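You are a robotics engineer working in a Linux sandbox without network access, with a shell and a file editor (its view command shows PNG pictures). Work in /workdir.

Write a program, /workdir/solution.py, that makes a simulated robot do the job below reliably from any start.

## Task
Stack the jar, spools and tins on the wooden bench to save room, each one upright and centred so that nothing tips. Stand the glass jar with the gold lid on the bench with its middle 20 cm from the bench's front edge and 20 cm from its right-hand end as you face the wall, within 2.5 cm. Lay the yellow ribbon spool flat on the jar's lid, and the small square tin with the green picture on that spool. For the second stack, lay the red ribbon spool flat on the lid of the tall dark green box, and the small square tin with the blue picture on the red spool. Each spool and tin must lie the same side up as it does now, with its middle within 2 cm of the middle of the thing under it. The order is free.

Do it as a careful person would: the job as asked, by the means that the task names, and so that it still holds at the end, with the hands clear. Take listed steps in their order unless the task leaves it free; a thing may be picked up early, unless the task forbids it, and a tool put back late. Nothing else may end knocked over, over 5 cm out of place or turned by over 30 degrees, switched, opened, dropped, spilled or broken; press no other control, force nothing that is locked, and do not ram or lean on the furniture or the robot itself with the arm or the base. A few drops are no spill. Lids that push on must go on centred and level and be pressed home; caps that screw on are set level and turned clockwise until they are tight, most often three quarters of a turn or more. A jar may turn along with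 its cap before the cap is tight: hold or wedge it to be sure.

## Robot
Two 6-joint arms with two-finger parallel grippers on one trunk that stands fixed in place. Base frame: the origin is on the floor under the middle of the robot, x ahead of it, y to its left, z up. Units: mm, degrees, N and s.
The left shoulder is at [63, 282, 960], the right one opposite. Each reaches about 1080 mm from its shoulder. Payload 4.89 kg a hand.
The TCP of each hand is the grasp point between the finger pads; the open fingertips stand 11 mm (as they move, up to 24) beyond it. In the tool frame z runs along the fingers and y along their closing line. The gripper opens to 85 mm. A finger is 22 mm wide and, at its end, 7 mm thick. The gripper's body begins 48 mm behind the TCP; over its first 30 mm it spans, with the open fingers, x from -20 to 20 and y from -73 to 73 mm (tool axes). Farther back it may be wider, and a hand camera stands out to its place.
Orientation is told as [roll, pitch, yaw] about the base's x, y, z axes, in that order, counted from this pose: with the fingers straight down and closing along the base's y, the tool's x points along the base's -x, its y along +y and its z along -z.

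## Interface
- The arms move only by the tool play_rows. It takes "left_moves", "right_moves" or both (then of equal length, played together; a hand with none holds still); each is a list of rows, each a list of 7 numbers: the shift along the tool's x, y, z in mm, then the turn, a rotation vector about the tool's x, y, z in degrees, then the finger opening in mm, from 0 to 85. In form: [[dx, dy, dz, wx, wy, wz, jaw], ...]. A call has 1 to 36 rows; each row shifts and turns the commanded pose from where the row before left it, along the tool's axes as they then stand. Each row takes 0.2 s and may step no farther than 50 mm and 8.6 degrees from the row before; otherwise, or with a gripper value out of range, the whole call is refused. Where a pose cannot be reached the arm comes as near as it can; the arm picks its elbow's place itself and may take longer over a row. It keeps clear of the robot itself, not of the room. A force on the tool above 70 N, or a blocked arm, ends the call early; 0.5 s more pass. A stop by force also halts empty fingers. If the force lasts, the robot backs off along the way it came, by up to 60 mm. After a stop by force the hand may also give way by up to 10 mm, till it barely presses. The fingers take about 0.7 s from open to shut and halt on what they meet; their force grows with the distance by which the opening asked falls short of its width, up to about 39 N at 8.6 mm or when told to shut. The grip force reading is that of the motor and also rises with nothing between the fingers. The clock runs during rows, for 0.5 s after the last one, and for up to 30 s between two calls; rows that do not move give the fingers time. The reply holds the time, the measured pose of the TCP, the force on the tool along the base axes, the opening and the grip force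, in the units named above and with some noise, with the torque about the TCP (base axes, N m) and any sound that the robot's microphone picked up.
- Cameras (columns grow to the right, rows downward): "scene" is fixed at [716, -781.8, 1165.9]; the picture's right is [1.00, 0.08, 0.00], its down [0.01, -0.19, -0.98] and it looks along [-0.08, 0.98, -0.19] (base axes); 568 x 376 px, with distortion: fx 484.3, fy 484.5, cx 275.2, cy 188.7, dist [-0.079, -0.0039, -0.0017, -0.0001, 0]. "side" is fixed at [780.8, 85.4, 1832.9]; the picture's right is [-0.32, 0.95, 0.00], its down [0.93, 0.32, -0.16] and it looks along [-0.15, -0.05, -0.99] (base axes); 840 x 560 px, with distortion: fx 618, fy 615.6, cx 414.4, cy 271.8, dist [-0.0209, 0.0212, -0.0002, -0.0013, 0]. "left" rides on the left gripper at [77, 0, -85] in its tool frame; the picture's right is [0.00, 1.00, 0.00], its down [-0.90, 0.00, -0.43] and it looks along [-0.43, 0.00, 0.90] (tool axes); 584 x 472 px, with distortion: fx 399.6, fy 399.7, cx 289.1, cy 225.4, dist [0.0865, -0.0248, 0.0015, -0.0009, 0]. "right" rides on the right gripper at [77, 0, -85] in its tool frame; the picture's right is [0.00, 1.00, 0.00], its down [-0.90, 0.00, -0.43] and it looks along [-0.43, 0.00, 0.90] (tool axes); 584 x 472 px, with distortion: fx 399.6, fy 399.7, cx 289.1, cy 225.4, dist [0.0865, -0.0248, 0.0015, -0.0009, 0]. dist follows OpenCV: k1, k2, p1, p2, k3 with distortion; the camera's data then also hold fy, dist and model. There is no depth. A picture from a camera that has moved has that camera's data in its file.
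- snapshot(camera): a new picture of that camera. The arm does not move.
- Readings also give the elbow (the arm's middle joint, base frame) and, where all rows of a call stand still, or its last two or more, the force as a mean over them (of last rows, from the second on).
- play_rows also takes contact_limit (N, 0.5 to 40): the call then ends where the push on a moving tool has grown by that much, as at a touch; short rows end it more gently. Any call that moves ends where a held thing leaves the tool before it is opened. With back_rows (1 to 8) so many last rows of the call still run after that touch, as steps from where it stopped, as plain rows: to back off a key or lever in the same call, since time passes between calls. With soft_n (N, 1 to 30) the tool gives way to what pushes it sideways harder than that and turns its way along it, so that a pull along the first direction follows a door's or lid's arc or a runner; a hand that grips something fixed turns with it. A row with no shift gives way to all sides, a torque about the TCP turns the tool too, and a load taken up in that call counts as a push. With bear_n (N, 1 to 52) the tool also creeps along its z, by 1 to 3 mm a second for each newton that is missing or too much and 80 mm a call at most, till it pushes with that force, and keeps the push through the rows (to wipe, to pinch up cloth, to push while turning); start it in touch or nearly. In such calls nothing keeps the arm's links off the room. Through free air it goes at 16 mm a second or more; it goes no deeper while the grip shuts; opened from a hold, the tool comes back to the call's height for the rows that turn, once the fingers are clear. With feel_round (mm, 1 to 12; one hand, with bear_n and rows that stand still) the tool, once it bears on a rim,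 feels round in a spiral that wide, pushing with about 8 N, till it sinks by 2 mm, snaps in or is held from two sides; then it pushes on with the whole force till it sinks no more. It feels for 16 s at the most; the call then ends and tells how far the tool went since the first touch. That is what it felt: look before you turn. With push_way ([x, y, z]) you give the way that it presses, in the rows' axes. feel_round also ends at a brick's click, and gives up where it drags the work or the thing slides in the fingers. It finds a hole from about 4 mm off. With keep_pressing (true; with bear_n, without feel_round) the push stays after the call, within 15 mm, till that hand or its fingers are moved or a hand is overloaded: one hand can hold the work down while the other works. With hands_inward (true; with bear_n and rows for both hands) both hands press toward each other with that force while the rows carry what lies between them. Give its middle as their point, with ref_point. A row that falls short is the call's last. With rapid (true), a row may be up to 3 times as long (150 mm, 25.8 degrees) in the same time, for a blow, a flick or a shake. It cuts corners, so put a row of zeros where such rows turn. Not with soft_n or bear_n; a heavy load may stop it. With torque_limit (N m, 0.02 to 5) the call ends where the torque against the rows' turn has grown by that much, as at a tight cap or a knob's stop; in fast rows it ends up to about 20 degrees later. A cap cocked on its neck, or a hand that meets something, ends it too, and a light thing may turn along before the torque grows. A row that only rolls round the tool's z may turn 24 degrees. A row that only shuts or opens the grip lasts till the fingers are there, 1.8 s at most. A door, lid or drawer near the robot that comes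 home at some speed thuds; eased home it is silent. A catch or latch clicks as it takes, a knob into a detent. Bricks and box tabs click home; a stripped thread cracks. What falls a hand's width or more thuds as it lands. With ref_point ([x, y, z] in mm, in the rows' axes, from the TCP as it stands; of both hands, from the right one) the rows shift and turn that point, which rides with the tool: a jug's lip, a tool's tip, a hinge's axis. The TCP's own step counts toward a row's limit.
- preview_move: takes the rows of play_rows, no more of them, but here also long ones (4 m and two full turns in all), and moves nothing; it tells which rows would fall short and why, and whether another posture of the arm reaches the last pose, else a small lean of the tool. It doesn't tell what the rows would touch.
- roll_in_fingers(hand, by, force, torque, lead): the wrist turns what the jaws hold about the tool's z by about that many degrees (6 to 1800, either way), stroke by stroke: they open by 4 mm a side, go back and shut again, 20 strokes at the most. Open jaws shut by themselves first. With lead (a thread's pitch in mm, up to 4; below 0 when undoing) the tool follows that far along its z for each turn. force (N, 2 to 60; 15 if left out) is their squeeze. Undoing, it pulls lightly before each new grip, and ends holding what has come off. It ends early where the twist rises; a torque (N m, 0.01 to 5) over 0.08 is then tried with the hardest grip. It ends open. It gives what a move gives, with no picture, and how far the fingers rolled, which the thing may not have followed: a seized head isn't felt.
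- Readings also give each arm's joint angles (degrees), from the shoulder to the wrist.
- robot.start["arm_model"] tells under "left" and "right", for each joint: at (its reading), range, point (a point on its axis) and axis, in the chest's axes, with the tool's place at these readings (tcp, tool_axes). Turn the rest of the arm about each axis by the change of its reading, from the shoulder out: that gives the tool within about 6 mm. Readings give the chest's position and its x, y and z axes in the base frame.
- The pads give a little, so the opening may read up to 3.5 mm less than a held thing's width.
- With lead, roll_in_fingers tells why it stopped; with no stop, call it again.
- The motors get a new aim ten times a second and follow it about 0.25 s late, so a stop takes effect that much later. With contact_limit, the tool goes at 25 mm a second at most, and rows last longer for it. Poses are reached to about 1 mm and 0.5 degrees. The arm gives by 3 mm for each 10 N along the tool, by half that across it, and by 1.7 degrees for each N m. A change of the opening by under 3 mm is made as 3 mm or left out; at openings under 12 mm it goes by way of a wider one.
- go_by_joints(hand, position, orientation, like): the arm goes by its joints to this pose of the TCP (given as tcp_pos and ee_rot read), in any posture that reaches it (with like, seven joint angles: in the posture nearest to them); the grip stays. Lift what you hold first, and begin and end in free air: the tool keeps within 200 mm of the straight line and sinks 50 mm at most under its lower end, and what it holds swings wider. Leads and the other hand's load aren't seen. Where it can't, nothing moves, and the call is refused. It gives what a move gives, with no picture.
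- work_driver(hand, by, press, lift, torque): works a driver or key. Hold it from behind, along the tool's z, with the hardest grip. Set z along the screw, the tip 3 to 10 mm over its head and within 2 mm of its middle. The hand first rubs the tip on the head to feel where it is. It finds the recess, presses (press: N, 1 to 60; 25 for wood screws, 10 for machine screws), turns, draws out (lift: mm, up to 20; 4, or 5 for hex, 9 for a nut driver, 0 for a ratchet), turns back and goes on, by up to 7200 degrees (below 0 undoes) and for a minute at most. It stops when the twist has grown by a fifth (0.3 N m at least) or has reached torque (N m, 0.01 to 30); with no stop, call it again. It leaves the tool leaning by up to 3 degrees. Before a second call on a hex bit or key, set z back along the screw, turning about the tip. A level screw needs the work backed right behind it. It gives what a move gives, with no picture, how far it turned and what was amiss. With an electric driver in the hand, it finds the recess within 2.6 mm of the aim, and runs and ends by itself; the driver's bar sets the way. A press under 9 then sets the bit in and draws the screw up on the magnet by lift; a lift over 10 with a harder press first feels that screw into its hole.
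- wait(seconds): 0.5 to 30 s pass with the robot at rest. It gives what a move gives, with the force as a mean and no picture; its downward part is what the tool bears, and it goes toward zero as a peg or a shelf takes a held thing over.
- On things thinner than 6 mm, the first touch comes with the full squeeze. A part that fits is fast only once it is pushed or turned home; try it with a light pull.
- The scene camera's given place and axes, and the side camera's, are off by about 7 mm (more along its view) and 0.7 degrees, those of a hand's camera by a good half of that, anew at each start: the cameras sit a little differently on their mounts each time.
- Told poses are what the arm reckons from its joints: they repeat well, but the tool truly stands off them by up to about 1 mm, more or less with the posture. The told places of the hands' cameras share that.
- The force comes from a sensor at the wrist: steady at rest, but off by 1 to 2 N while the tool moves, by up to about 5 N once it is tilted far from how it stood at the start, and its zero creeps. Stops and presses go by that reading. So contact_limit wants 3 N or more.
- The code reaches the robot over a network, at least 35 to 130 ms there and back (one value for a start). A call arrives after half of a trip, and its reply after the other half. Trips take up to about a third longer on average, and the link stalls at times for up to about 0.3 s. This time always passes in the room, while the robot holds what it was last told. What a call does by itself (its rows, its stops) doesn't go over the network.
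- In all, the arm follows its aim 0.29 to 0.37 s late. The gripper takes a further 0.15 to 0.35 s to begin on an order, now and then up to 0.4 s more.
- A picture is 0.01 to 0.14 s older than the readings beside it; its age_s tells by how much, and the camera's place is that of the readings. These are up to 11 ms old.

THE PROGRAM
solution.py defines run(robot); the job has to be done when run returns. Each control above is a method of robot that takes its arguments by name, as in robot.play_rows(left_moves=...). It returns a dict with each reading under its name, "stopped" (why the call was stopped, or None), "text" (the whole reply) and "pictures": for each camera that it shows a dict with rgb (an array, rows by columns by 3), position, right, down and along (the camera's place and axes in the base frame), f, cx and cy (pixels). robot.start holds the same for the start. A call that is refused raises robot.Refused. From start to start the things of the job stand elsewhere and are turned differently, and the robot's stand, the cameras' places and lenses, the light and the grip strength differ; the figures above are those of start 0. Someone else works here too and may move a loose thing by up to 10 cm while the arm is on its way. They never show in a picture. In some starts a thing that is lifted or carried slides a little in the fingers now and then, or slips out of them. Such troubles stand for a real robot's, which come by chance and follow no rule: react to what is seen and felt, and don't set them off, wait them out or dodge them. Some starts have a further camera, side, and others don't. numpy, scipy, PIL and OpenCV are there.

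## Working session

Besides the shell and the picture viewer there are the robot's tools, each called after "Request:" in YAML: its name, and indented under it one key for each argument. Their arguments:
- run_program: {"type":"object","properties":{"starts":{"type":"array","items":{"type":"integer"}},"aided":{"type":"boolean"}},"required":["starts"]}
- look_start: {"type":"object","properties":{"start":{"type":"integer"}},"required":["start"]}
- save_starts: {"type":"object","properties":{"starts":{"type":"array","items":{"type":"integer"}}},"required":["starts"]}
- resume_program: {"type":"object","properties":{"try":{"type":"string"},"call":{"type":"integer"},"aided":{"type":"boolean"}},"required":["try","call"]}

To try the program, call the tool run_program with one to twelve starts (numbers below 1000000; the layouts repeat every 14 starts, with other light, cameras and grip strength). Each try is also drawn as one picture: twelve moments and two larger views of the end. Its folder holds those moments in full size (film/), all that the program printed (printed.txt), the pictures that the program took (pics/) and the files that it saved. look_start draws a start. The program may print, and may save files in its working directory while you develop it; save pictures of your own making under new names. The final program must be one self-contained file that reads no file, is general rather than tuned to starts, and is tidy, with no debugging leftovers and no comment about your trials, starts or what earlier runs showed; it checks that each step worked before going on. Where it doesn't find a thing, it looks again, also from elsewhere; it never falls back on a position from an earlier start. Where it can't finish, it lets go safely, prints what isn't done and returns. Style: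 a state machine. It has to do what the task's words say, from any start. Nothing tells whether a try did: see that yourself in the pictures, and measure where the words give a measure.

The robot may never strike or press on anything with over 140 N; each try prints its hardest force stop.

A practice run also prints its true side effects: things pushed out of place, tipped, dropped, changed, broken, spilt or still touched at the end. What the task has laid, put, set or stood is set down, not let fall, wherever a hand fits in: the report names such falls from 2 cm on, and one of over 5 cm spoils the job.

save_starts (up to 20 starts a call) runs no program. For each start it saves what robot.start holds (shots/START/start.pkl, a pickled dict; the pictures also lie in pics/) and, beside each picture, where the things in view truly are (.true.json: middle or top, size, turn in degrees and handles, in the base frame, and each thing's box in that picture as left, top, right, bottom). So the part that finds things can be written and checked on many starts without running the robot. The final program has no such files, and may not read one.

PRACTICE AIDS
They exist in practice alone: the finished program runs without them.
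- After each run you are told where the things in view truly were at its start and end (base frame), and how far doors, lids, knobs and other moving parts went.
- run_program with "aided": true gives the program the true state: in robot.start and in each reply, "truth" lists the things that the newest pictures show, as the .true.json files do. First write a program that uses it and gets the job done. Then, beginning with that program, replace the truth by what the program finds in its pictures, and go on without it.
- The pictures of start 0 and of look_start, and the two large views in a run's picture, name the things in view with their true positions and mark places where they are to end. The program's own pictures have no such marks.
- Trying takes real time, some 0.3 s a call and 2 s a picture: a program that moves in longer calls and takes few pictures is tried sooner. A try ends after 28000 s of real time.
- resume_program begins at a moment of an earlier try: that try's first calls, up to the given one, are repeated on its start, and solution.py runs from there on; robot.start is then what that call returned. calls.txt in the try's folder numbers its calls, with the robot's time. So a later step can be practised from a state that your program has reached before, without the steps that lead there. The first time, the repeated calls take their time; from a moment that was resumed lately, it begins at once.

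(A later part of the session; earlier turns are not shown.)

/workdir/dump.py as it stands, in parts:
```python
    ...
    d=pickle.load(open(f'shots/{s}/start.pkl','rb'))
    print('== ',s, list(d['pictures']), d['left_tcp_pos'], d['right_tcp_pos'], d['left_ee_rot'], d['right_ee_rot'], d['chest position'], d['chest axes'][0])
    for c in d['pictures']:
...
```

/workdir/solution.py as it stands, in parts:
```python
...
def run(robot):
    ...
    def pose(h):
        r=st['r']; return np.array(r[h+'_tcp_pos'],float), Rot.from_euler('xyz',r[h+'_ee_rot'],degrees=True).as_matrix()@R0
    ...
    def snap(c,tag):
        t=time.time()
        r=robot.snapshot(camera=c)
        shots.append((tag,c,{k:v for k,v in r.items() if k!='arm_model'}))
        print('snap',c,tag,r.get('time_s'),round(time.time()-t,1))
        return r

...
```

Request:
run_program:
  starts: [0]
  aided: true

```text
start 0: the program ran to its end; ended at 91 s after 55 calls; force stops 0; side effects: none; picture: runs/003_start0/film.png
truly, at the start (base frame, mm): tack jar middle [743.0, 86.0, 894.0], turned 61.0 degrees; ribbon spool middle [852.0, 32.0, 864.0], turned -177.0 degrees; pill box middle [798.0, -55.0, 855.0], turned 1.0 degrees; ribbon spool middle [662.0, 183.0, 864.0], turned -6.0 degrees; candle box lid middle [870.0, 170.0, 949.0], turned 180.0 degrees; pill box middle [766.0, 210.0, 855.0], turned 171.0 degrees; ribbon spool middle [720.0, 400.0, 864.0], turned 180.0 degrees; lid middle [743.0, 86.0, 934.0], turned 61.0 degrees
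truly, at the end (base frame, mm): tack jar middle [744.0, 86.0, 894.0], turned 61.0 degrees; ribbon spool middle [852.0, 32.0, 864.0], turned -177.0 degrees; pill box middle [798.0, -55.0, 855.0], turned 1.0 degrees; ribbon spool middle [662.0, 183.0, 864.0], turned -7.0 degrees; candle box lid middle [870.0, 170.0, 949.0], turned 180.0 degrees; pill box middle [811.0, 254.0, 855.0], turned 173.0 degrees; lid middle [744.0, 86.0, 934.0], turned 61.0 degrees; spare tack middle [737.0, 86.0, 861.0], turned -79.0 degrees; spare tack middle [743.0, 78.0, 861.0], turned -48.0 degrees; spare tack middle [745.0, 93.0, 861.0], turned -110.0 degrees; spare tack middle [751.0, 85.0, 861.0], turned -141.0 degrees; spare tack middle [726.0, 81.0, 861.0], turned 126.0 degrees; spare tack middle [735.0, 69.0, 861.0], turned 157.0 degrees; spare tack middle [728.0, 95.0, 861.0], turned 95.0 degrees; spare tack middle [749.0, 68.0, 861.0], turned -172.0 degrees; spare tack middle [739.0, 103.0, 861.0], turned 64.0 degrees
truly, parts that move: blue pill box lid turns from 0 (shut) to 115 (open) degrees: -0 at the start, -0 to -0 on the way, -0 at the end; green pill box lid turns from 0 (shut) to 115 (open) degrees: -0 at the start, -0 to -0 on the way, -0 at the end; tool drawer slides from 0 (shut) to 360 (open) mm: 0 at the start, 0 to 0 on the way, 0 at the end; pink mirror compact lid turns from 0 (shut) to 115 (open) degrees: -0 at the start, -0 to -0 on the way, -0 at the end; hanger plate slides from 0 (shut) to 8 (open) mm: -0 at the start, -0 to -0 on the way, -0 at the end
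 [0.1, 0.0, -9.0] [-0.9, -0.3, 1.2] [-0.06, -0.08, 0.01] 0.0 31.7 None ['left_mean force', 'right_mean force']
snap left held None 1.2
left move [ 766.  210. 1000.] err [0.1 0.6 0.1] [-0.44 -0.23 -0.  ] None [] t 62.8 real 2.3 [5.9, 33.9, 0.0, 66.5, 100.6, 89.6, -3.1] [-0.6, 0.7, -0.9]
snap left held None 0.9
left move [766. 210. 880.] err [0.2 0.6 0.5] [ 0.1  -0.02  0.  ] None [] t 64.5 real 2.3 [6.1, 39.3, 0.0, 75.8, 115.1, 90.1, -3.0] [-0.7, 0.0, 0.5]
   rows 67.0 [766.2, 210.4, 874.1] [0.1, 0.0, -9.0] [0.5, 0.4, 0.7] [-0.04, 0.02, 0.01] 0.0 31.0 stopped in row 9 (left hand): the force on the tool changed by as much as was asked; the commanded pose now lies on the row's line, as far along as the tool got []
   rows 68.7 [766.2, 210.5, 874.3] [0.1, 0.0, -9.0] [0.4, 0.4, 0.2] [-0.05, 0.03, 0.01] 66.4 0.2 None ['left_mean force', 'right_mean force']
left move [ 766.  210. 1050.] err [ 0.3 -0.6 -0.7] [ 0.1  -0.02  0.  ] None [] t 70.5 real 2.0 [6.2, 33.3, 0.0, 60.2, 93.6, 90.1, -2.9] [0.0, 0.5, -1.1]
left move [ 743.   86. 1050.] err [ 0.1 -0.1  0.5] [ 0.  -0.1  0. ] None [] t 72.1 real 1.9 [15.9, 37.1, 0.0, 53.9, 91.0, 90.1, 16.0] [0.0, 0.7, 0.1]
left move [743.  86. 903.] err [ 0.2  0.2 -0.1] [-0.1  0.5  0. ] None [] t 78.7 real 7.5 [15.8, 41.4, 0.0, 68.4, 109.4, 89.7, 15.8] [-0.1, 0.0, 0.2]
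   rows 80.9 [743.2, 86.3, 903.1] [-0.2, 0.4, 0.0] [-0.1, 0.1, 0.3] [0.01, -0.01, 0.02] 63.7 38.4 None ['left_mean force', 'right_mean force']
snap left held None 1.1
left move [743.  86. 950.] err [-1.1  0.2  0. ] [0.4 0.  0. ] None [] t 82.2 real 2.7 [16.0, 39.1, 0.0, 65.2, 104.3, 90.4, 16.1] [0.1, -0.1, -2.1]
snap left held None 1.1
   wait 84.0 [741.9, 86.2, 949.9] [0.4, 0.0, 0.0] [-0.1, 0.1, -1.9] [-0.01, 0.0, 0.0] 63.7 39.0 None ['left_mean force', 'right_mean force']
left move [743.  86. 908.] err [ 0.4 -0.1  0.2] [-0.2 -0.1 -0. ] None [] t 85.1 real 3.7 [15.9, 41.0, 0.0, 68.6, 109.7, 89.9, 15.9] [-0.5, 0.5, -1.3]
   rows 87.3 [743.7, 86.2, 903.4] [-0.2, 0.0, 0.0] [-0.1, 0.3, 0.8] [-0.05, 0.01, 0.03] 63.7 38.6 stopped in row 8 (left hand): the force on the tool changed by as much as was asked; the commanded pose now lies on the row's line, as far along as the tool got []
   rows 88.9 [743.8, 86.2, 903.5] [-0.2, 0.0, 0.0] [-0.2, 0.2, 0.3] [-0.03, -0.03, 0.01] 85.3 0.1 None ['left_mean force', 'right_mean force']
left move [ 743.   86. 1050.] err [-0.8 -0.6  0.2] [-0.2 -0.1 -0. ] None [] t 90.5 real 1.3 [15.9, 36.9, 0.0, 54.2, 91.3, 89.9, 16.0] [-0.3, 0.5, -0.6]
```

```bash
cd /workdir; cut -c1-230 runs/003_start0/printed.txt | grep -v -E '^(left_|right_|chest|time_s|snap)' | head -40
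python3 - <<'E'
import pickle,cv2,numpy as np
S=pickle.load(open('runs/003_start0/shots.pkl','rb'))
ims=[]
for tag,c,r in S:
    if c=='scene': continue
    im=cv2.cvtColor(np.ascontiguousarray(r['pictures'][c]['rgb']),cv2.COLOR_RGB2BGR); cv2.putText(im,c+tag,(5,25),0,0.8,(0,255,255),2); ims.append(im)
print(len(ims))
cv2.imwrite('view/a.png',np.vstack([np.hstack(ims[i:i+3]) for i in range(0,12,3)]))
E
```

```text
left move [ 560.  150. 1100.] err [-0.2  0.4 -0.4] [ 0.2  0.1 -0. ] None [] t 1.8 real 2.0 [14.8, 8.5, 0.0, 87.2, 95.5, 90.2, 14.7] [-0.2, 0.5, -0.5]
   wait 3.4 [559.9, 150.5, 1099.6] [0.0, 0.0, 0.0] [-0.1, 0.8, -0.1] [-0.12, -0.02, 0.0] 85.3 0.1 None ['left_mean force', 'right_mean force']
   rows 4.3 [559.9, 150.5, 1099.5] [0.0, 0.0, 0.0] [-0.2, 0.7, -0.3] [-0.1, -0.03, 0.01] 85.3 0.1 None ['left_mean force', 'right_mean force']
   rows 5.7 [559.9, 150.5, 1099.5] [0.0, 0.0, 0.0] [-0.1, 0.7, -0.3] [-0.1, -0.01, 0.0] 85.3 0.1 None ['left_mean force', 'right_mean force']
   rows 6.7 [558.9, 150.3, 1099.1] [0.0, 0.0, 0.0] [-0.1, 0.6, -0.2] [-0.08, -0.02, 0.0] 85.3 0.1 None []
   rows 7.6 [557.6, 150.1, 1099.2] [0.0, 0.0, 0.0] [-0.2, 0.6, -0.1] [-0.09, -0.04, 0.01] 85.3 0.1 None []
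   rows 8.6 [557.9, 150.2, 1098.4] [0.0, 0.0, 0.0] [-0.3, 0.5, 0.1] [-0.08, -0.04, 0.01] 85.3 0.1 None []
   rows 9.6 [557.5, 150.3, 1097.5] [0.0, 0.0, 0.0] [-0.4, 0.4, 0.1] [-0.06, -0.06, 0.01] 85.3 0.0 None []
right move [ 560. -130. 1200.] err [ 0.1  0.3 -0.9] [0.1 0.2 0.2] None [] t 12.7 real 2.6 [16.7, 10.4, 0.0, 70.3, 80.4, 89.9, -73.5] [0.0, -0.6, 0.1]
right move [ 560. -130. 1200.] err [-0.4 -0.4  0.4] [-0.2  -0.15 -0.06] None [] t 15.1 real 2.8 [-6.2, -0.1, 0.0, 96.7, 86.4, 30.7, -102.0] [2.5, 3.1, 2.1]
left move [ 560.  150. 1100.] err [0.9 0.3 0.1] [0.1 0.1 0. ] None [] t 18.4 real 3.0 [14.7, 8.5, 0.0, 87.0, 95.4, 90.0, 104.7] [-0.1, 0.3, -0.5]
left move [ 560.  150. 1100.] err [-0.1  0.4  0. ] [0.1 0.1 0. ] None [] t 20.1 real 1.3 [14.7, 8.4, 0.0, 87.2, 95.5, 90.0, 104.7] [0.0, 0.2, -0.4]
left move [ 560.  150. 1100.] err [-0.1  0.4  0. ] [  -0.19   -0.14 -109.2 ] None [] t 23.0 real 3.1 [14.7, 8.4, 0.0, 87.2, 95.5, 89.9, 175.5] [-0.2, -0.2, -0.4]
right move [ 560. -250. 1200.] err [0.  0.4 0.3] [-0.1 -0.   0.1] None [] t 26.9 real 4.3 [4.2, 3.2, 0.0, 78.3, 81.5, 90.1, 4.1] [-0.1, 0.2, 0.5]
left move [662. 183. 950.] err [ 0.1 -1.1  0.6] [-0.1  0.  -0.3] None [] t 31.9 real 4.5 [9.6, 24.1, 0.0, 89.3, 113.4, 89.9, 9.3] [-0.4, 0.5, 0.2]
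left move [662. 183. 871.] err [ 0.4 -0.2  0.5] [-0.1 -0.   0.3] None [] t 35.9 real 3.1 [9.5, 29.2, 0.0, 94.5, 123.7, 89.9, 9.8] [-0.1, -0.3, 0.2]
   rows 38.2 [662.4, 183.0, 872.0] [-0.1, 0.0, 0.3] [-0.5, -0.3, 2.7] [0.05, -0.05, 0.02] 71.3 38.9 None ['left_mean force', 'right_mean force']
left move [ 662.  183. 1000.] err [-0.3  0.1 -0.7] [-0.2 -0.2 -0.2] None [] t 39.9 real 2.3 [9.5, 21.6, 0.0, 85.3, 107.2, 89.9, 9.3] [0.0, 0.2, -1.0]
   wait 41.7 [661.6, 183.0, 999.3] [-0.2, -0.2, -0.2] [0.0, 0.3, -1.2] [-0.04, 0.0, -0.02] 71.3 38.7 None ['left_mean force', 'right_mean force']
left move [662. 183. 877.] err [ 0.1  0.5 -0.3] [0.3 0.2 0.3] None [] t 43.2 real 3.4 [9.6, 28.8, 0.0, 94.1, 122.7, 90.2, 9.9] [0.0, 0.3, -0.4]
   rows 45.3 [662.2, 183.3, 872.5] [0.3, 0.2, 0.3] [-0.3, 0.3, 0.3] [-0.04, -0.03, 0.0] 71.3 38.9 stopped in row 7 (left hand): the force on the tool changed by as much as was asked; the commanded pose now lies on the row's line, 
left joints allow a turn about the tool's z of: [180.0, -160.0]
stopped in row 7 (left hand): the force on the tool changed by as much as was asked; the commanded pose now lies on the row's line, as far along as the tool got
   wait 47.0 [662.3, 183.3, 872.5] [0.3, 0.2, 0.3] [-0.1, 0.1, 0.2] [-0.03, -0.02, 0.01] 71.3 38.5 None ['left_mean force', 'right_mean force']
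   rows 48.3 [662.3, 183.3, 872.5] [0.3, 0.2, 0.3] [0.1, 0.3, -0.1] [-0.04, -0.01, 0.01] 85.3 0.0 None ['left_mean force', 'right_mean force']
left move [662. 183. 950.] err [-0.6  0.4 -0.3] [-0.2 -0.3 -0.2] None [] t 49.5 real 1.2 [9.5, 23.8, 0.0, 89.9, 114.0, 89.8, 9.3] [-0.4, 0.0, -0.2]
left move [766. 210. 950.] err [-0.2  0.6 -0.7] [ 0.13  0.18 -0.  ] None [] t 51.5 real 2.2 [6.1, 35.9, 0.0, 70.7, 106.4, 90.1, -2.9] [-0.5, 0.4, -0.6]
left move [766. 210. 874.] err [-0.1 -0.2  0.3] [ 0.13  0.18 -0.  ] None [] t 55.3 real 5.3 [6.1, 39.8, 0.0, 75.9, 115.4, 90.1, -2.9] [-0.5, -0.1, 0.1]
   rows 58.2 [766.2, 209.7, 867.6] [0.1, 0.2, -9.0] [0.2, 0.2, 0.6] [-0.03, -0.01, 0.01] 66.4 0.0 stopped in row 10 (left hand): the force on the tool changed by as much as was asked; the commanded pose now lies on the row's line,
left move [766. 210. 874.] err [ 0.2 -0.2 -0.2] [ 0.13  0.18 -0.  ] None [] t 59.1 real 1.0 [6.1, 39.9, 0.0, 75.9, 115.5, 90.1, -2.9] [-0.6, 0.2, 0.1]
   rows 61.1 [765.2, 209.4, 874.0] [0.1, 0.0, -9.0] [-0.9, -0.3, 1.2] [-0.06, -0.08, 0.01] 0.0 31.7 None ['left_mean force', 'right_mean force']
left move [ 766.  210. 1000.] err [0.1 0.6 0.1] [-0.44 -0.23 -0.  ] None [] t 62.8 real 2.3 [5.9, 33.9, 0.0, 66.5, 100.6, 89.6, -3.1] [-0.6, 0.7, -0.9]
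left move [766. 210. 880.] err [0.2 0.6 0.5] [ 0.1  -0.02  0.  ] None [] t 64.5 real 2.3 [6.1, 39.3, 0.0, 75.8, 115.1, 90.1, -3.0] [-0.7, 0.0, 0.5]
   rows 67.0 [766.2, 210.4, 874.1] [0.1, 0.0, -9.0] [0.5, 0.4, 0.7] [-0.04, 0.02, 0.01] 0.0 31.0 stopped in row 9 (left hand): the force on the tool changed by as much as was asked; the commanded pose now lies on the row's line, a
   rows 68.7 [766.2, 210.5, 874.3] [0.1, 0.0, -9.0] [0.4, 0.4, 0.2] [-0.05, 0.03, 0.01] 66.4 0.2 None ['left_mean force', 'right_mean force']
left move [ 766.  210. 1050.] err [ 0.3 -0.6 -0.7] [ 0.1  -0.02  0.  ] None [] t 70.5 real 2.0 [6.2, 33.3, 0.0, 60.2, 93.6, 90.1, -2.9] [0.0, 0.5, -1.1]
left move [ 743.   86. 1050.] err [ 0.1 -0.1  0.5] [ 0.  -0.1  0. ] None [] t 72.1 real 1.9 [15.9, 37.1, 0.0, 53.9, 91.0, 90.1, 16.0] [0.0, 0.7, 0.1]
left move [743.  86. 903.] err [ 0.2  0.2 -0.1] [-0.1  0.5  0. ] None [] t 78.7 real 7.5 [15.8, 41.4, 0.0, 68.4, 109.4, 89.7, 15.8] [-0.1, 0.0, 0.2]
   rows 80.9 [743.2, 86.3, 903.1] [-0.2, 0.4, 0.0] [-0.1, 0.1, 0.3] [0.01, -0.01, 0.02] 63.7 38.4 None ['left_mean force', 'right_mean force']
left move [743.  86. 950.] err [-1.1  0.2  0. ] [0.4 0.  0. ] None [] t 82.2 real 2.7 [16.0, 39.1, 0.0, 65.2, 104.3, 90.4, 16.1] [0.1, -0.1, -2.1]
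12
```

View /workdir/view/a.png

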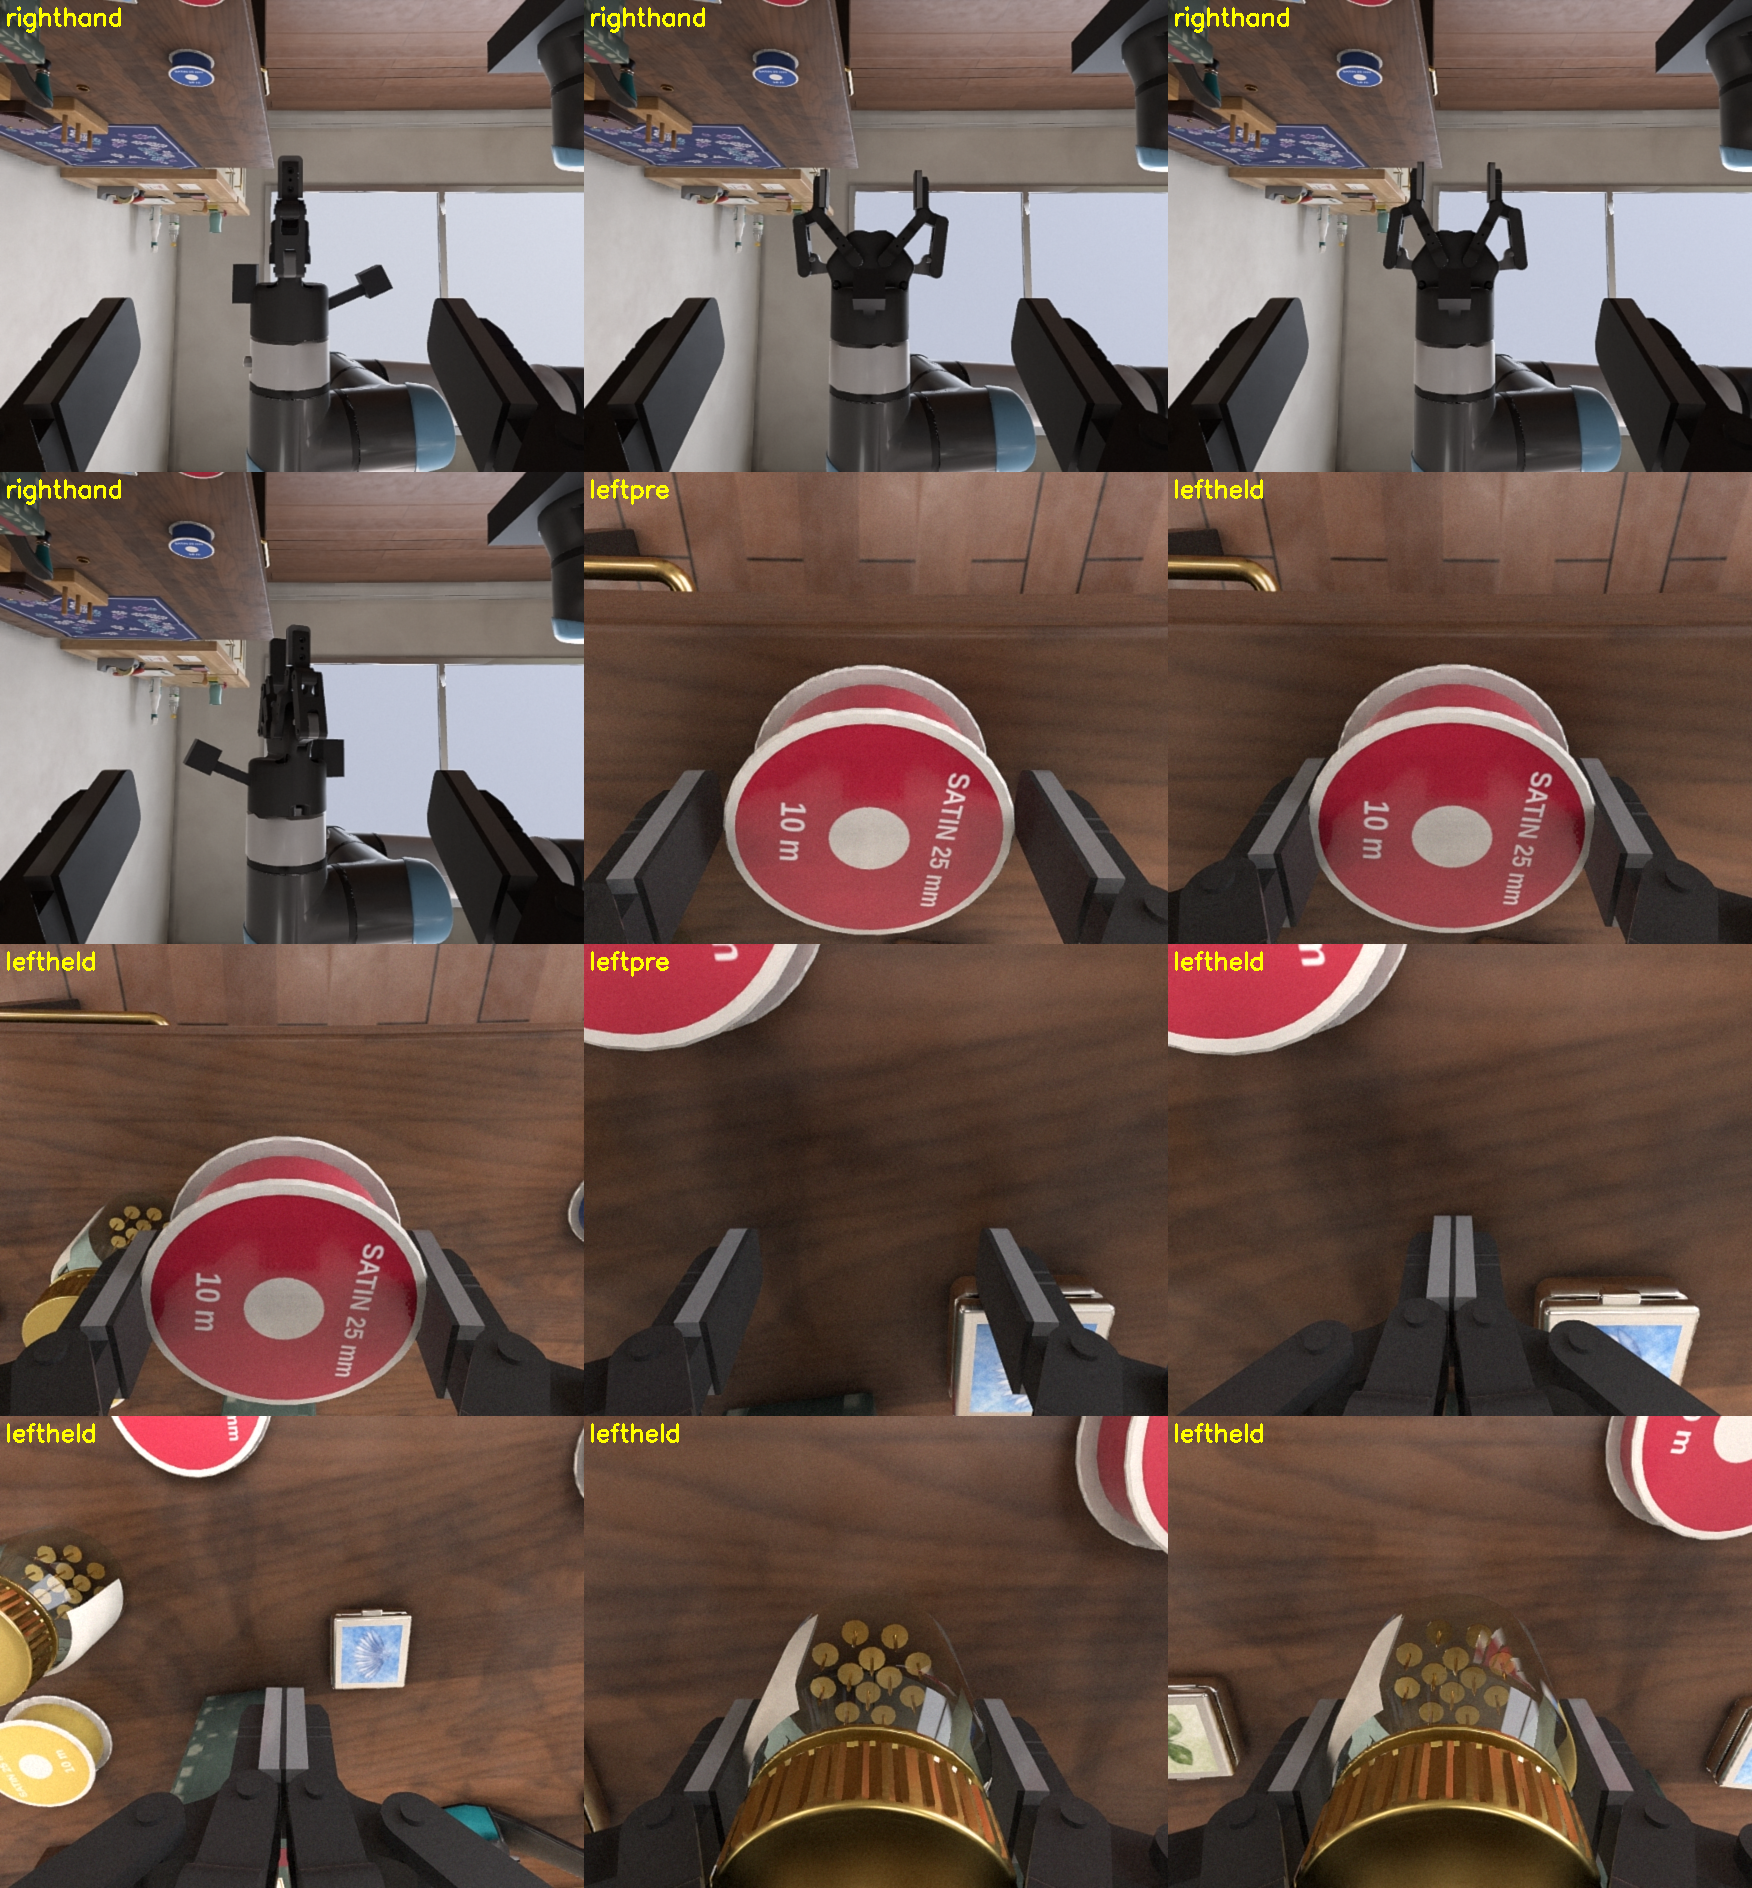

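```bash
cd /workdir; cat > dev.py <<'E'
import numpy as np, cv2, pickle
from scipy.spatial.transform import Rotation as Rot
R0=np.diag([-1.,1,-1])
def proj(p,X):
    R=np.array([p['right'],p['down'],p['along']],float)
    c=(np.asarray(X,float).reshape(-1,3)-p['position'])@R.T
    K=np.array([[p['f'],0,p['cx']],[0,p['fy'],p['cy']],[0,0,1]])
    return cv2.projectPoints(c,np.zeros(3),np.zeros(3),K,np.array(p['dist'],float))[0].reshape(-1,2)
def bgr(p): return cv2.cvtColor(np.ascontiguousarray(p['rgb']),cv2.COLOR_RGB2BGR)
def orient(yaw,tilt):
    return Rot.from_euler('z',yaw,degrees=True).as_matrix()@Rot.from_euler('y',-tilt,degrees=True).as_matrix()@R0
E
python3 - <<'E'
from dev import *
S=pickle.load(open('runs/003_start0/shots.pkl','rb'))
out=[]
for k,(yaw,ax) in enumerate([(0,0),(90,1),(90,1)]):
    p=S[k][2]['pictures']['right']; R=orient(yaw,0); T=np.array([560,150.4,1100])
    s=3.0
    a,z=np.meshgrid(np.arange(-110,110,1/s),np.arange(-200,40,1/s))
    P=np.zeros(a.shape+(3,)); P[...,ax]=a; P[...,2]=z
    uv=proj(p,P.reshape(-1,3)@R.T+T).reshape(a.shape+(2,)).astype(np.float32)
    im=cv2.remap(bgr(p),uv[...,0],uv[...,1],cv2.INTER_CUBIC)
    im=(255*(im/255.)**0.6).astype(np.uint8)
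    for g in range(-100,101,20):
        x=int((g+110)*s); cv2.line(im,(x,0),(x,im.shape[0]),(0,255,255) if g else (0,0,255),1); cv2.putText(im,str(g),(x+2,12),0,0.4,(0,0,255))
    for g in range(-180,40,20):
        y=int((g+200)*s); cv2.line(im,(0,y),(im.shape[1],y),(0,255,255) if g else (0,0,255),1); cv2.putText(im,str(g),(2,y-2),0,0.4,(0,0,255))
    out.append(im)
cv2.imwrite('view/a.png',np.hstack(out))
E
```

```text
(no output)
```

View /workdir/view/a.png

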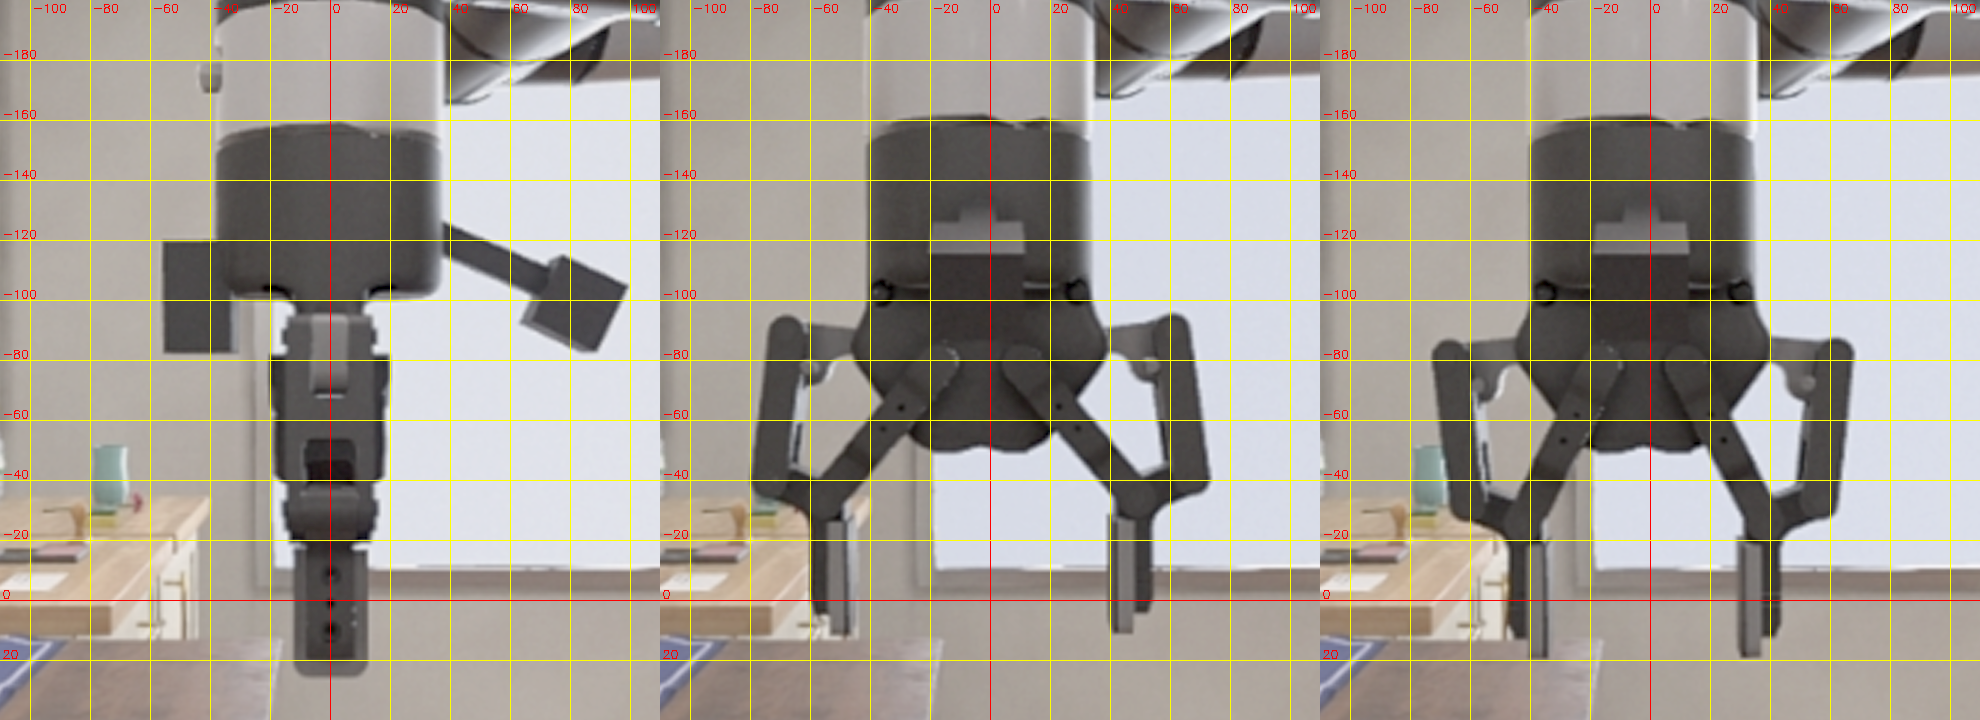

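```bash
cd /workdir; mkdir -p parts
cat > parts/a_head.py <<'E'
"""Stack the jar, two ribbon spools and two tins on the bench.

The hand cameras find the bench's corner and the things. A state machine then
moves one thing at a time: it plans a grasp that is within reach and clear of the
neighbours, looks again before it grips and before it sets down, sets down by
touch, and measures the result.

Lengths are in mm, angles in degrees, forces in N, places in the base frame.
"""
from dataclasses import dataclass, field, replace
from enum import Enum, auto

import cv2
import numpy as np
from scipy import ndimage, optimize
from scipy.spatial.transform import Rotation

UP = np.array([0.0, 0.0, 1.0])
HANDS = ("left", "right")


# ---------------------------------------------------------------- the things

@dataclass(frozen=True)
class Kind:
    """What a thing is: its shape, and the half sizes of its footprint."""
    name: str
    shape: str
    half: tuple
    height: float
    colour: str

    @property
    def is_round(self):
        return self.shape in ("jar", "spool")


JAR = Kind("jar", "jar", (32.0, 32.0), 91.0, "gold")
BOX = Kind("dark green box", "box", (39.0, 34.0), 109.0, "dark green")
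YELLOW_SPOOL = Kind("yellow spool", "spool", (36.0, 36.0), 28.0, "yellow")
RED_SPOOL = Kind("red spool", "spool", (36.0, 36.0), 28.0, "red")
BLUE_SPOOL = Kind("blue spool", "spool", (36.0, 36.0), 28.0, "blue")
GREEN_TIN = Kind("green tin", "tin", (26.0, 25.0), 18.0, "green")
BLUE_TIN = Kind("blue tin", "tin", (25.0, 23.0), 16.0, "blue")
KINDS = (JAR, BOX, YELLOW_SPOOL, RED_SPOOL, BLUE_SPOOL, GREEN_TIN, BLUE_TIN)

# What each thing is to lie on; the jar is to stand on the bench.
SUPPORT = {JAR: None, YELLOW_SPOOL: JAR, RED_SPOOL: BOX,
           GREEN_TIN: YELLOW_SPOOL, BLUE_TIN: RED_SPOOL}
JAR_INSET = 200.0


@dataclass
class Thing:
    """Where a thing is: the middle of its top face and its turn about z."""
    kind: Kind
    top: np.ndarray
    yaw: float = 0.0

    @property
    def xy(self):
        return self.top[:2]

    @property
    def foot(self):
        return self.top - self.kind.height * UP

    def distance(self, points):
        """Distance of points from the upright prism that the thing fills."""
        flat = (points[:, :2] - self.xy) @ turn_z(self.yaw)[:2, :2]
        if self.kind.is_round:
            beside = np.hypot(*flat.T) - self.kind.half[0]
        else:
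            over = np.abs(flat) - self.kind.half
            beside = np.hypot(*np.maximum(over, 0).T) + np.minimum(over.max(axis=1), 0)
        return prism_distance(beside, points[:, 2] - self.top[2])


def prism_distance(beside, above):
    outside = np.hypot(np.maximum(beside, 0), np.maximum(above, 0))
    return outside + np.minimum(np.maximum(beside, above), 0)


def turn_z(angle):
    c, s = np.cos(np.radians(angle)), np.sin(np.radians(angle))
    return np.array([[c, -s, 0], [s, c, 0], [0, 0, 1]])


def wrap(angle, period=360.0):
    return (angle + period / 2) % period - period / 2


def norm(vector):
    return float(np.linalg.norm(vector))


E
cat > parts/b_hand.py <<'E'
# ------------------------------------------------------- the hands and arms

OPEN = 85.0
POINTING_DOWN = np.diag([-1.0, 1.0, -1.0])


@dataclass(frozen=True)
class Pose:
    """A TCP pose whose closing line is level.

    yaw is the heading from the camera to the fingers; a positive tilt swings the
    fingers toward that heading.
    """
    at: np.ndarray
    yaw: float
    tilt: float

    @property
    def axes(self):
        c, s = np.cos(np.radians(self.tilt)), np.sin(np.radians(self.tilt))
        lean = np.array([[c, 0, -s], [0, 1, 0], [s, 0, c]])
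        return turn_z(self.yaw) @ lean @ POINTING_DOWN

    def shifted(self, shift):
        return replace(self, at=self.at + shift)

    def backed_off(self, distance):
        return self.shifted(-distance * self.axes[:, 2])

    def at_height(self, z):
        return replace(self, at=np.array([*self.at[:2], z]))

    def toward(self, other, share):
        return Pose(self.at + share * (other.at - self.at),
                    self.yaw + share * (other.yaw - self.yaw),
                    self.tilt + share * (other.tilt - self.tilt))

    def place(self, tool_points):
        return tool_points @ self.axes.T + self.at


def tip_length(opening):
    """How far the fingertips stand beyond the TCP; they swing on 57 mm links."""
    return 57.15 * np.sqrt(1 - (opening / 114.3 - 0.0924) ** 2) - 32.4


def finger_boxes(opening):
    """The fingers and their links, as (x, y, z) spans in the tool frame."""
    inner, tip = opening / 2, tip_length(opening)
    boxes = []
    for side in (-1, 1):
        boxes += [((-11, 11), (side * inner, side * (inner + 8)), (tip - 37, tip)),
                  ((-11, 11), (side * (inner + 8), side * (inner + 14)), (tip - 42, tip - 7)),
                  ((-19, 19), (side * inner, side * (inner + 17)), (-60, tip - 39)),
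                  ((-14, 14), (side * (inner + 17), side * (inner + 33)), (-60, tip - 45)),
                  ((-14, 14), (side * 42, side * max(70, inner + 32)), (-95, -60))]
    return boxes


def hand_points(opening):
    """Points all over the hand's surface, in the tool frame."""
    palm = ((-20, 20), (-42, 42), (-100, -49))
    camera = ((62, 100), (-15, 15), (-116, -82))
    stalk = ((38, 62), (-7, 7), (-126, -102))
    rear_block = ((-57, -33), (-22, 22), (-120, -82))
    points = []
    for box in [*finger_boxes(opening), palm, camera, stalk, rear_block]:
        spans = [np.linspace(a, b, int(abs(b - a) / 10) + 2) for a, b in box]
        grid = np.stack(np.meshgrid(*spans, indexing="ij"), axis=-1)
        shell = np.ones(grid.shape[:3], bool)
        shell[1:-1, 1:-1, 1:-1] = False
        points.append(grid[shell])
    round_about = np.linspace(0, 2 * np.pi, 24, endpoint=False)
    for z in range(-100, -241, -20):
        points.append(np.c_[39 * np.cos(round_about), 39 * np.sin(round_about), np.full(24, z)])
    return np.vstack(points)


class ArmModel:
    """Reach and bulk of one arm with its elbow up, from the robot's arm model."""
    LINK_RADIUS = 55.0

    def __init__(self, hand, start):
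        model = start["arm_model"][hand]
        point = np.array(model["point"], float)
        normal = np.array(model["axis"][1], float)
        in_plane = point - np.outer((point - point[0]) @ normal, normal)
        self.shoulder = point[0] + start["chest position"]
        self.upper = norm(in_plane[3] - in_plane[1])
        self.fore = norm(in_plane[4] - in_plane[3])
        self.side = float((point[6] - point[0]) @ normal)
        roll_axis = np.array(model["axis"][6], float)
        self.wrist = norm(np.cross(point[5] - point[6], roll_axis))
        self.tool = abs(float((model["tcp"] - point[5]) @ roll_axis))

    def heading(self, place):
        """The direction in which the arm points when its wrist is over a place."""
        x, y = place[:2] - self.shoulder[:2]
        return np.degrees(np.arctan2(y, x) - np.arcsin(np.clip(self.side / np.hypot(x, y), -1, 1)))

    def links(self, pose):
        """Points along the wrist and forearm, or None if the pose is out of easy reach."""
        axes = pose.axes
        wrist = pose.at - self.tool * axes[:, 2]
        heading = self.heading(wrist)
        normal = turn_z(heading)[:, 1]
        outward = np.cross(axes[:, 2], normal)
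        if norm(outward) < 0.6:
            return None
        outward /= norm(outward)
        roll = np.degrees(np.arctan2(axes[:, 1] @ -outward, -axes[:, 0] @ outward))
        if abs(roll) > 165 or abs(roll - (pose.yaw - heading)) > 90:
            return None
        knee = wrist - self.wrist * outward
        end = knee - self.side * normal
        span = norm(end - self.shoulder)
        if not 300 < span < self.upper + self.fore - 12:
            return None
        along = (end - self.shoulder) / span
        foot = (span ** 2 + self.upper ** 2 - self.fore ** 2) / (2 * span)
        elbow = (self.shoulder + foot * along
                 + np.sqrt(self.upper ** 2 - foot ** 2) * np.cross(along, normal))
        return np.vstack([np.linspace(wrist, knee, 3), np.linspace(knee, end, 4),
                          np.linspace(end, elbow, 9)])

    def reaches(self, *poses):
        return all(self.links(pose) is not None for pose in poses)


E
cat > /tmp/t.py <<'E'
import pickle
exec(open('parts/a_head.py').read()+open('parts/b_hand.py').read())
d=pickle.load(open('shots/0/start.pkl','rb'))
for h in HANDS:
    m=ArmModel(h,d); print(vars(m))
    print(m.links(Pose(np.array(d[h+'_tcp_pos']),0,0))[[0,2,6,-1]].round(), d[h+'_elbow'])
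m=ArmModel('left',d)
print(m.links(Pose(np.array([870,170,1060.]),-15,15))[[0,2,6,-1]].round())
for t in range(-30,41,10):
  for rel in (0,90,160):
    print(t,rel,[max([r for r in range(600,1100,2) if m.reaches(Pose(np.array([60+r,420,z]),m.heading(np.array([60+r,420]))+rel,t))],default=0) for z in (870,975,1050,1100)],end='   ')
  print()
print(len(hand_points(85)),[tip_length(g).round(1) for g in (85,72,66.4,50,0)])
E
python3 /tmp/t.py
```

```text
{'shoulder': array([ 60. , 419.8, 960.1]), 'upper': 425.04637965907324, 'fore': 391.9417743068114, 'side': -133.94506, 'wrist': 100.0495573746096, 'tool': 242.08182000000002}
[[ 476.  296. 1442.]
 [ 376.  294. 1442.]
 [ 372.  428. 1442.]
 [ -14.  418. 1379.]] [-14.1, 410.9, 1377.8]
{'shoulder': array([  60. , -420.2,  960.1]), 'upper': 424.9728865590282, 'fore': 392.0388211803087, 'side': 134.00406, 'wrist': 99.97998342135487, 'tool': 241.97732000000002}
[[ 517. -218. 1431.]
 [ 418. -232. 1431.]
 [ 437. -365. 1431.]
 [  52. -421. 1385.]] [51.0, -414.0, 1385.0]
[[ 809.  186. 1294.]
 [ 714.  199. 1268.]
 [ 731.  332. 1268.]
 [ 343.  383. 1275.]]
-30 0 [764, 734, 702, 676]   -30 90 [914, 890, 864, 842]   -30 160 [1016, 1000, 980, 962]   
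-20 0 [808, 778, 746, 720]   -20 90 [910, 884, 856, 834]   -20 160 [982, 962, 938, 918]   
-10 0 [854, 824, 794, 768]   -10 90 [906, 878, 850, 826]   -10 160 [942, 918, 892, 868]   
0 0 [900, 872, 844, 818]   0 90 [900, 872, 844, 818]   0 160 [900, 872, 844, 818]   
10 0 [944, 920, 892, 870]   10 90 [892, 866, 836, 812]   10 160 [854, 826, 794, 768]   
20 0 [984, 962, 938, 918]   20 90 [886, 860, 830, 806]   20 160 [808, 778, 748, 722]   
30 0 [1018, 1002, 982, 964]   30 90 [878, 852, 826, 802]   30 160 [764, 0, 0, 0]   
40 0 [1044, 1034, 1016, 1002]   40 90 [868, 846, 820, 798]   40 160 [0, 0, 0, 0]   
1234 [np.float64(11.0), np.float64(15.8), np.float64(17.5), np.float64(21.2), np.float64(24.5)]
```

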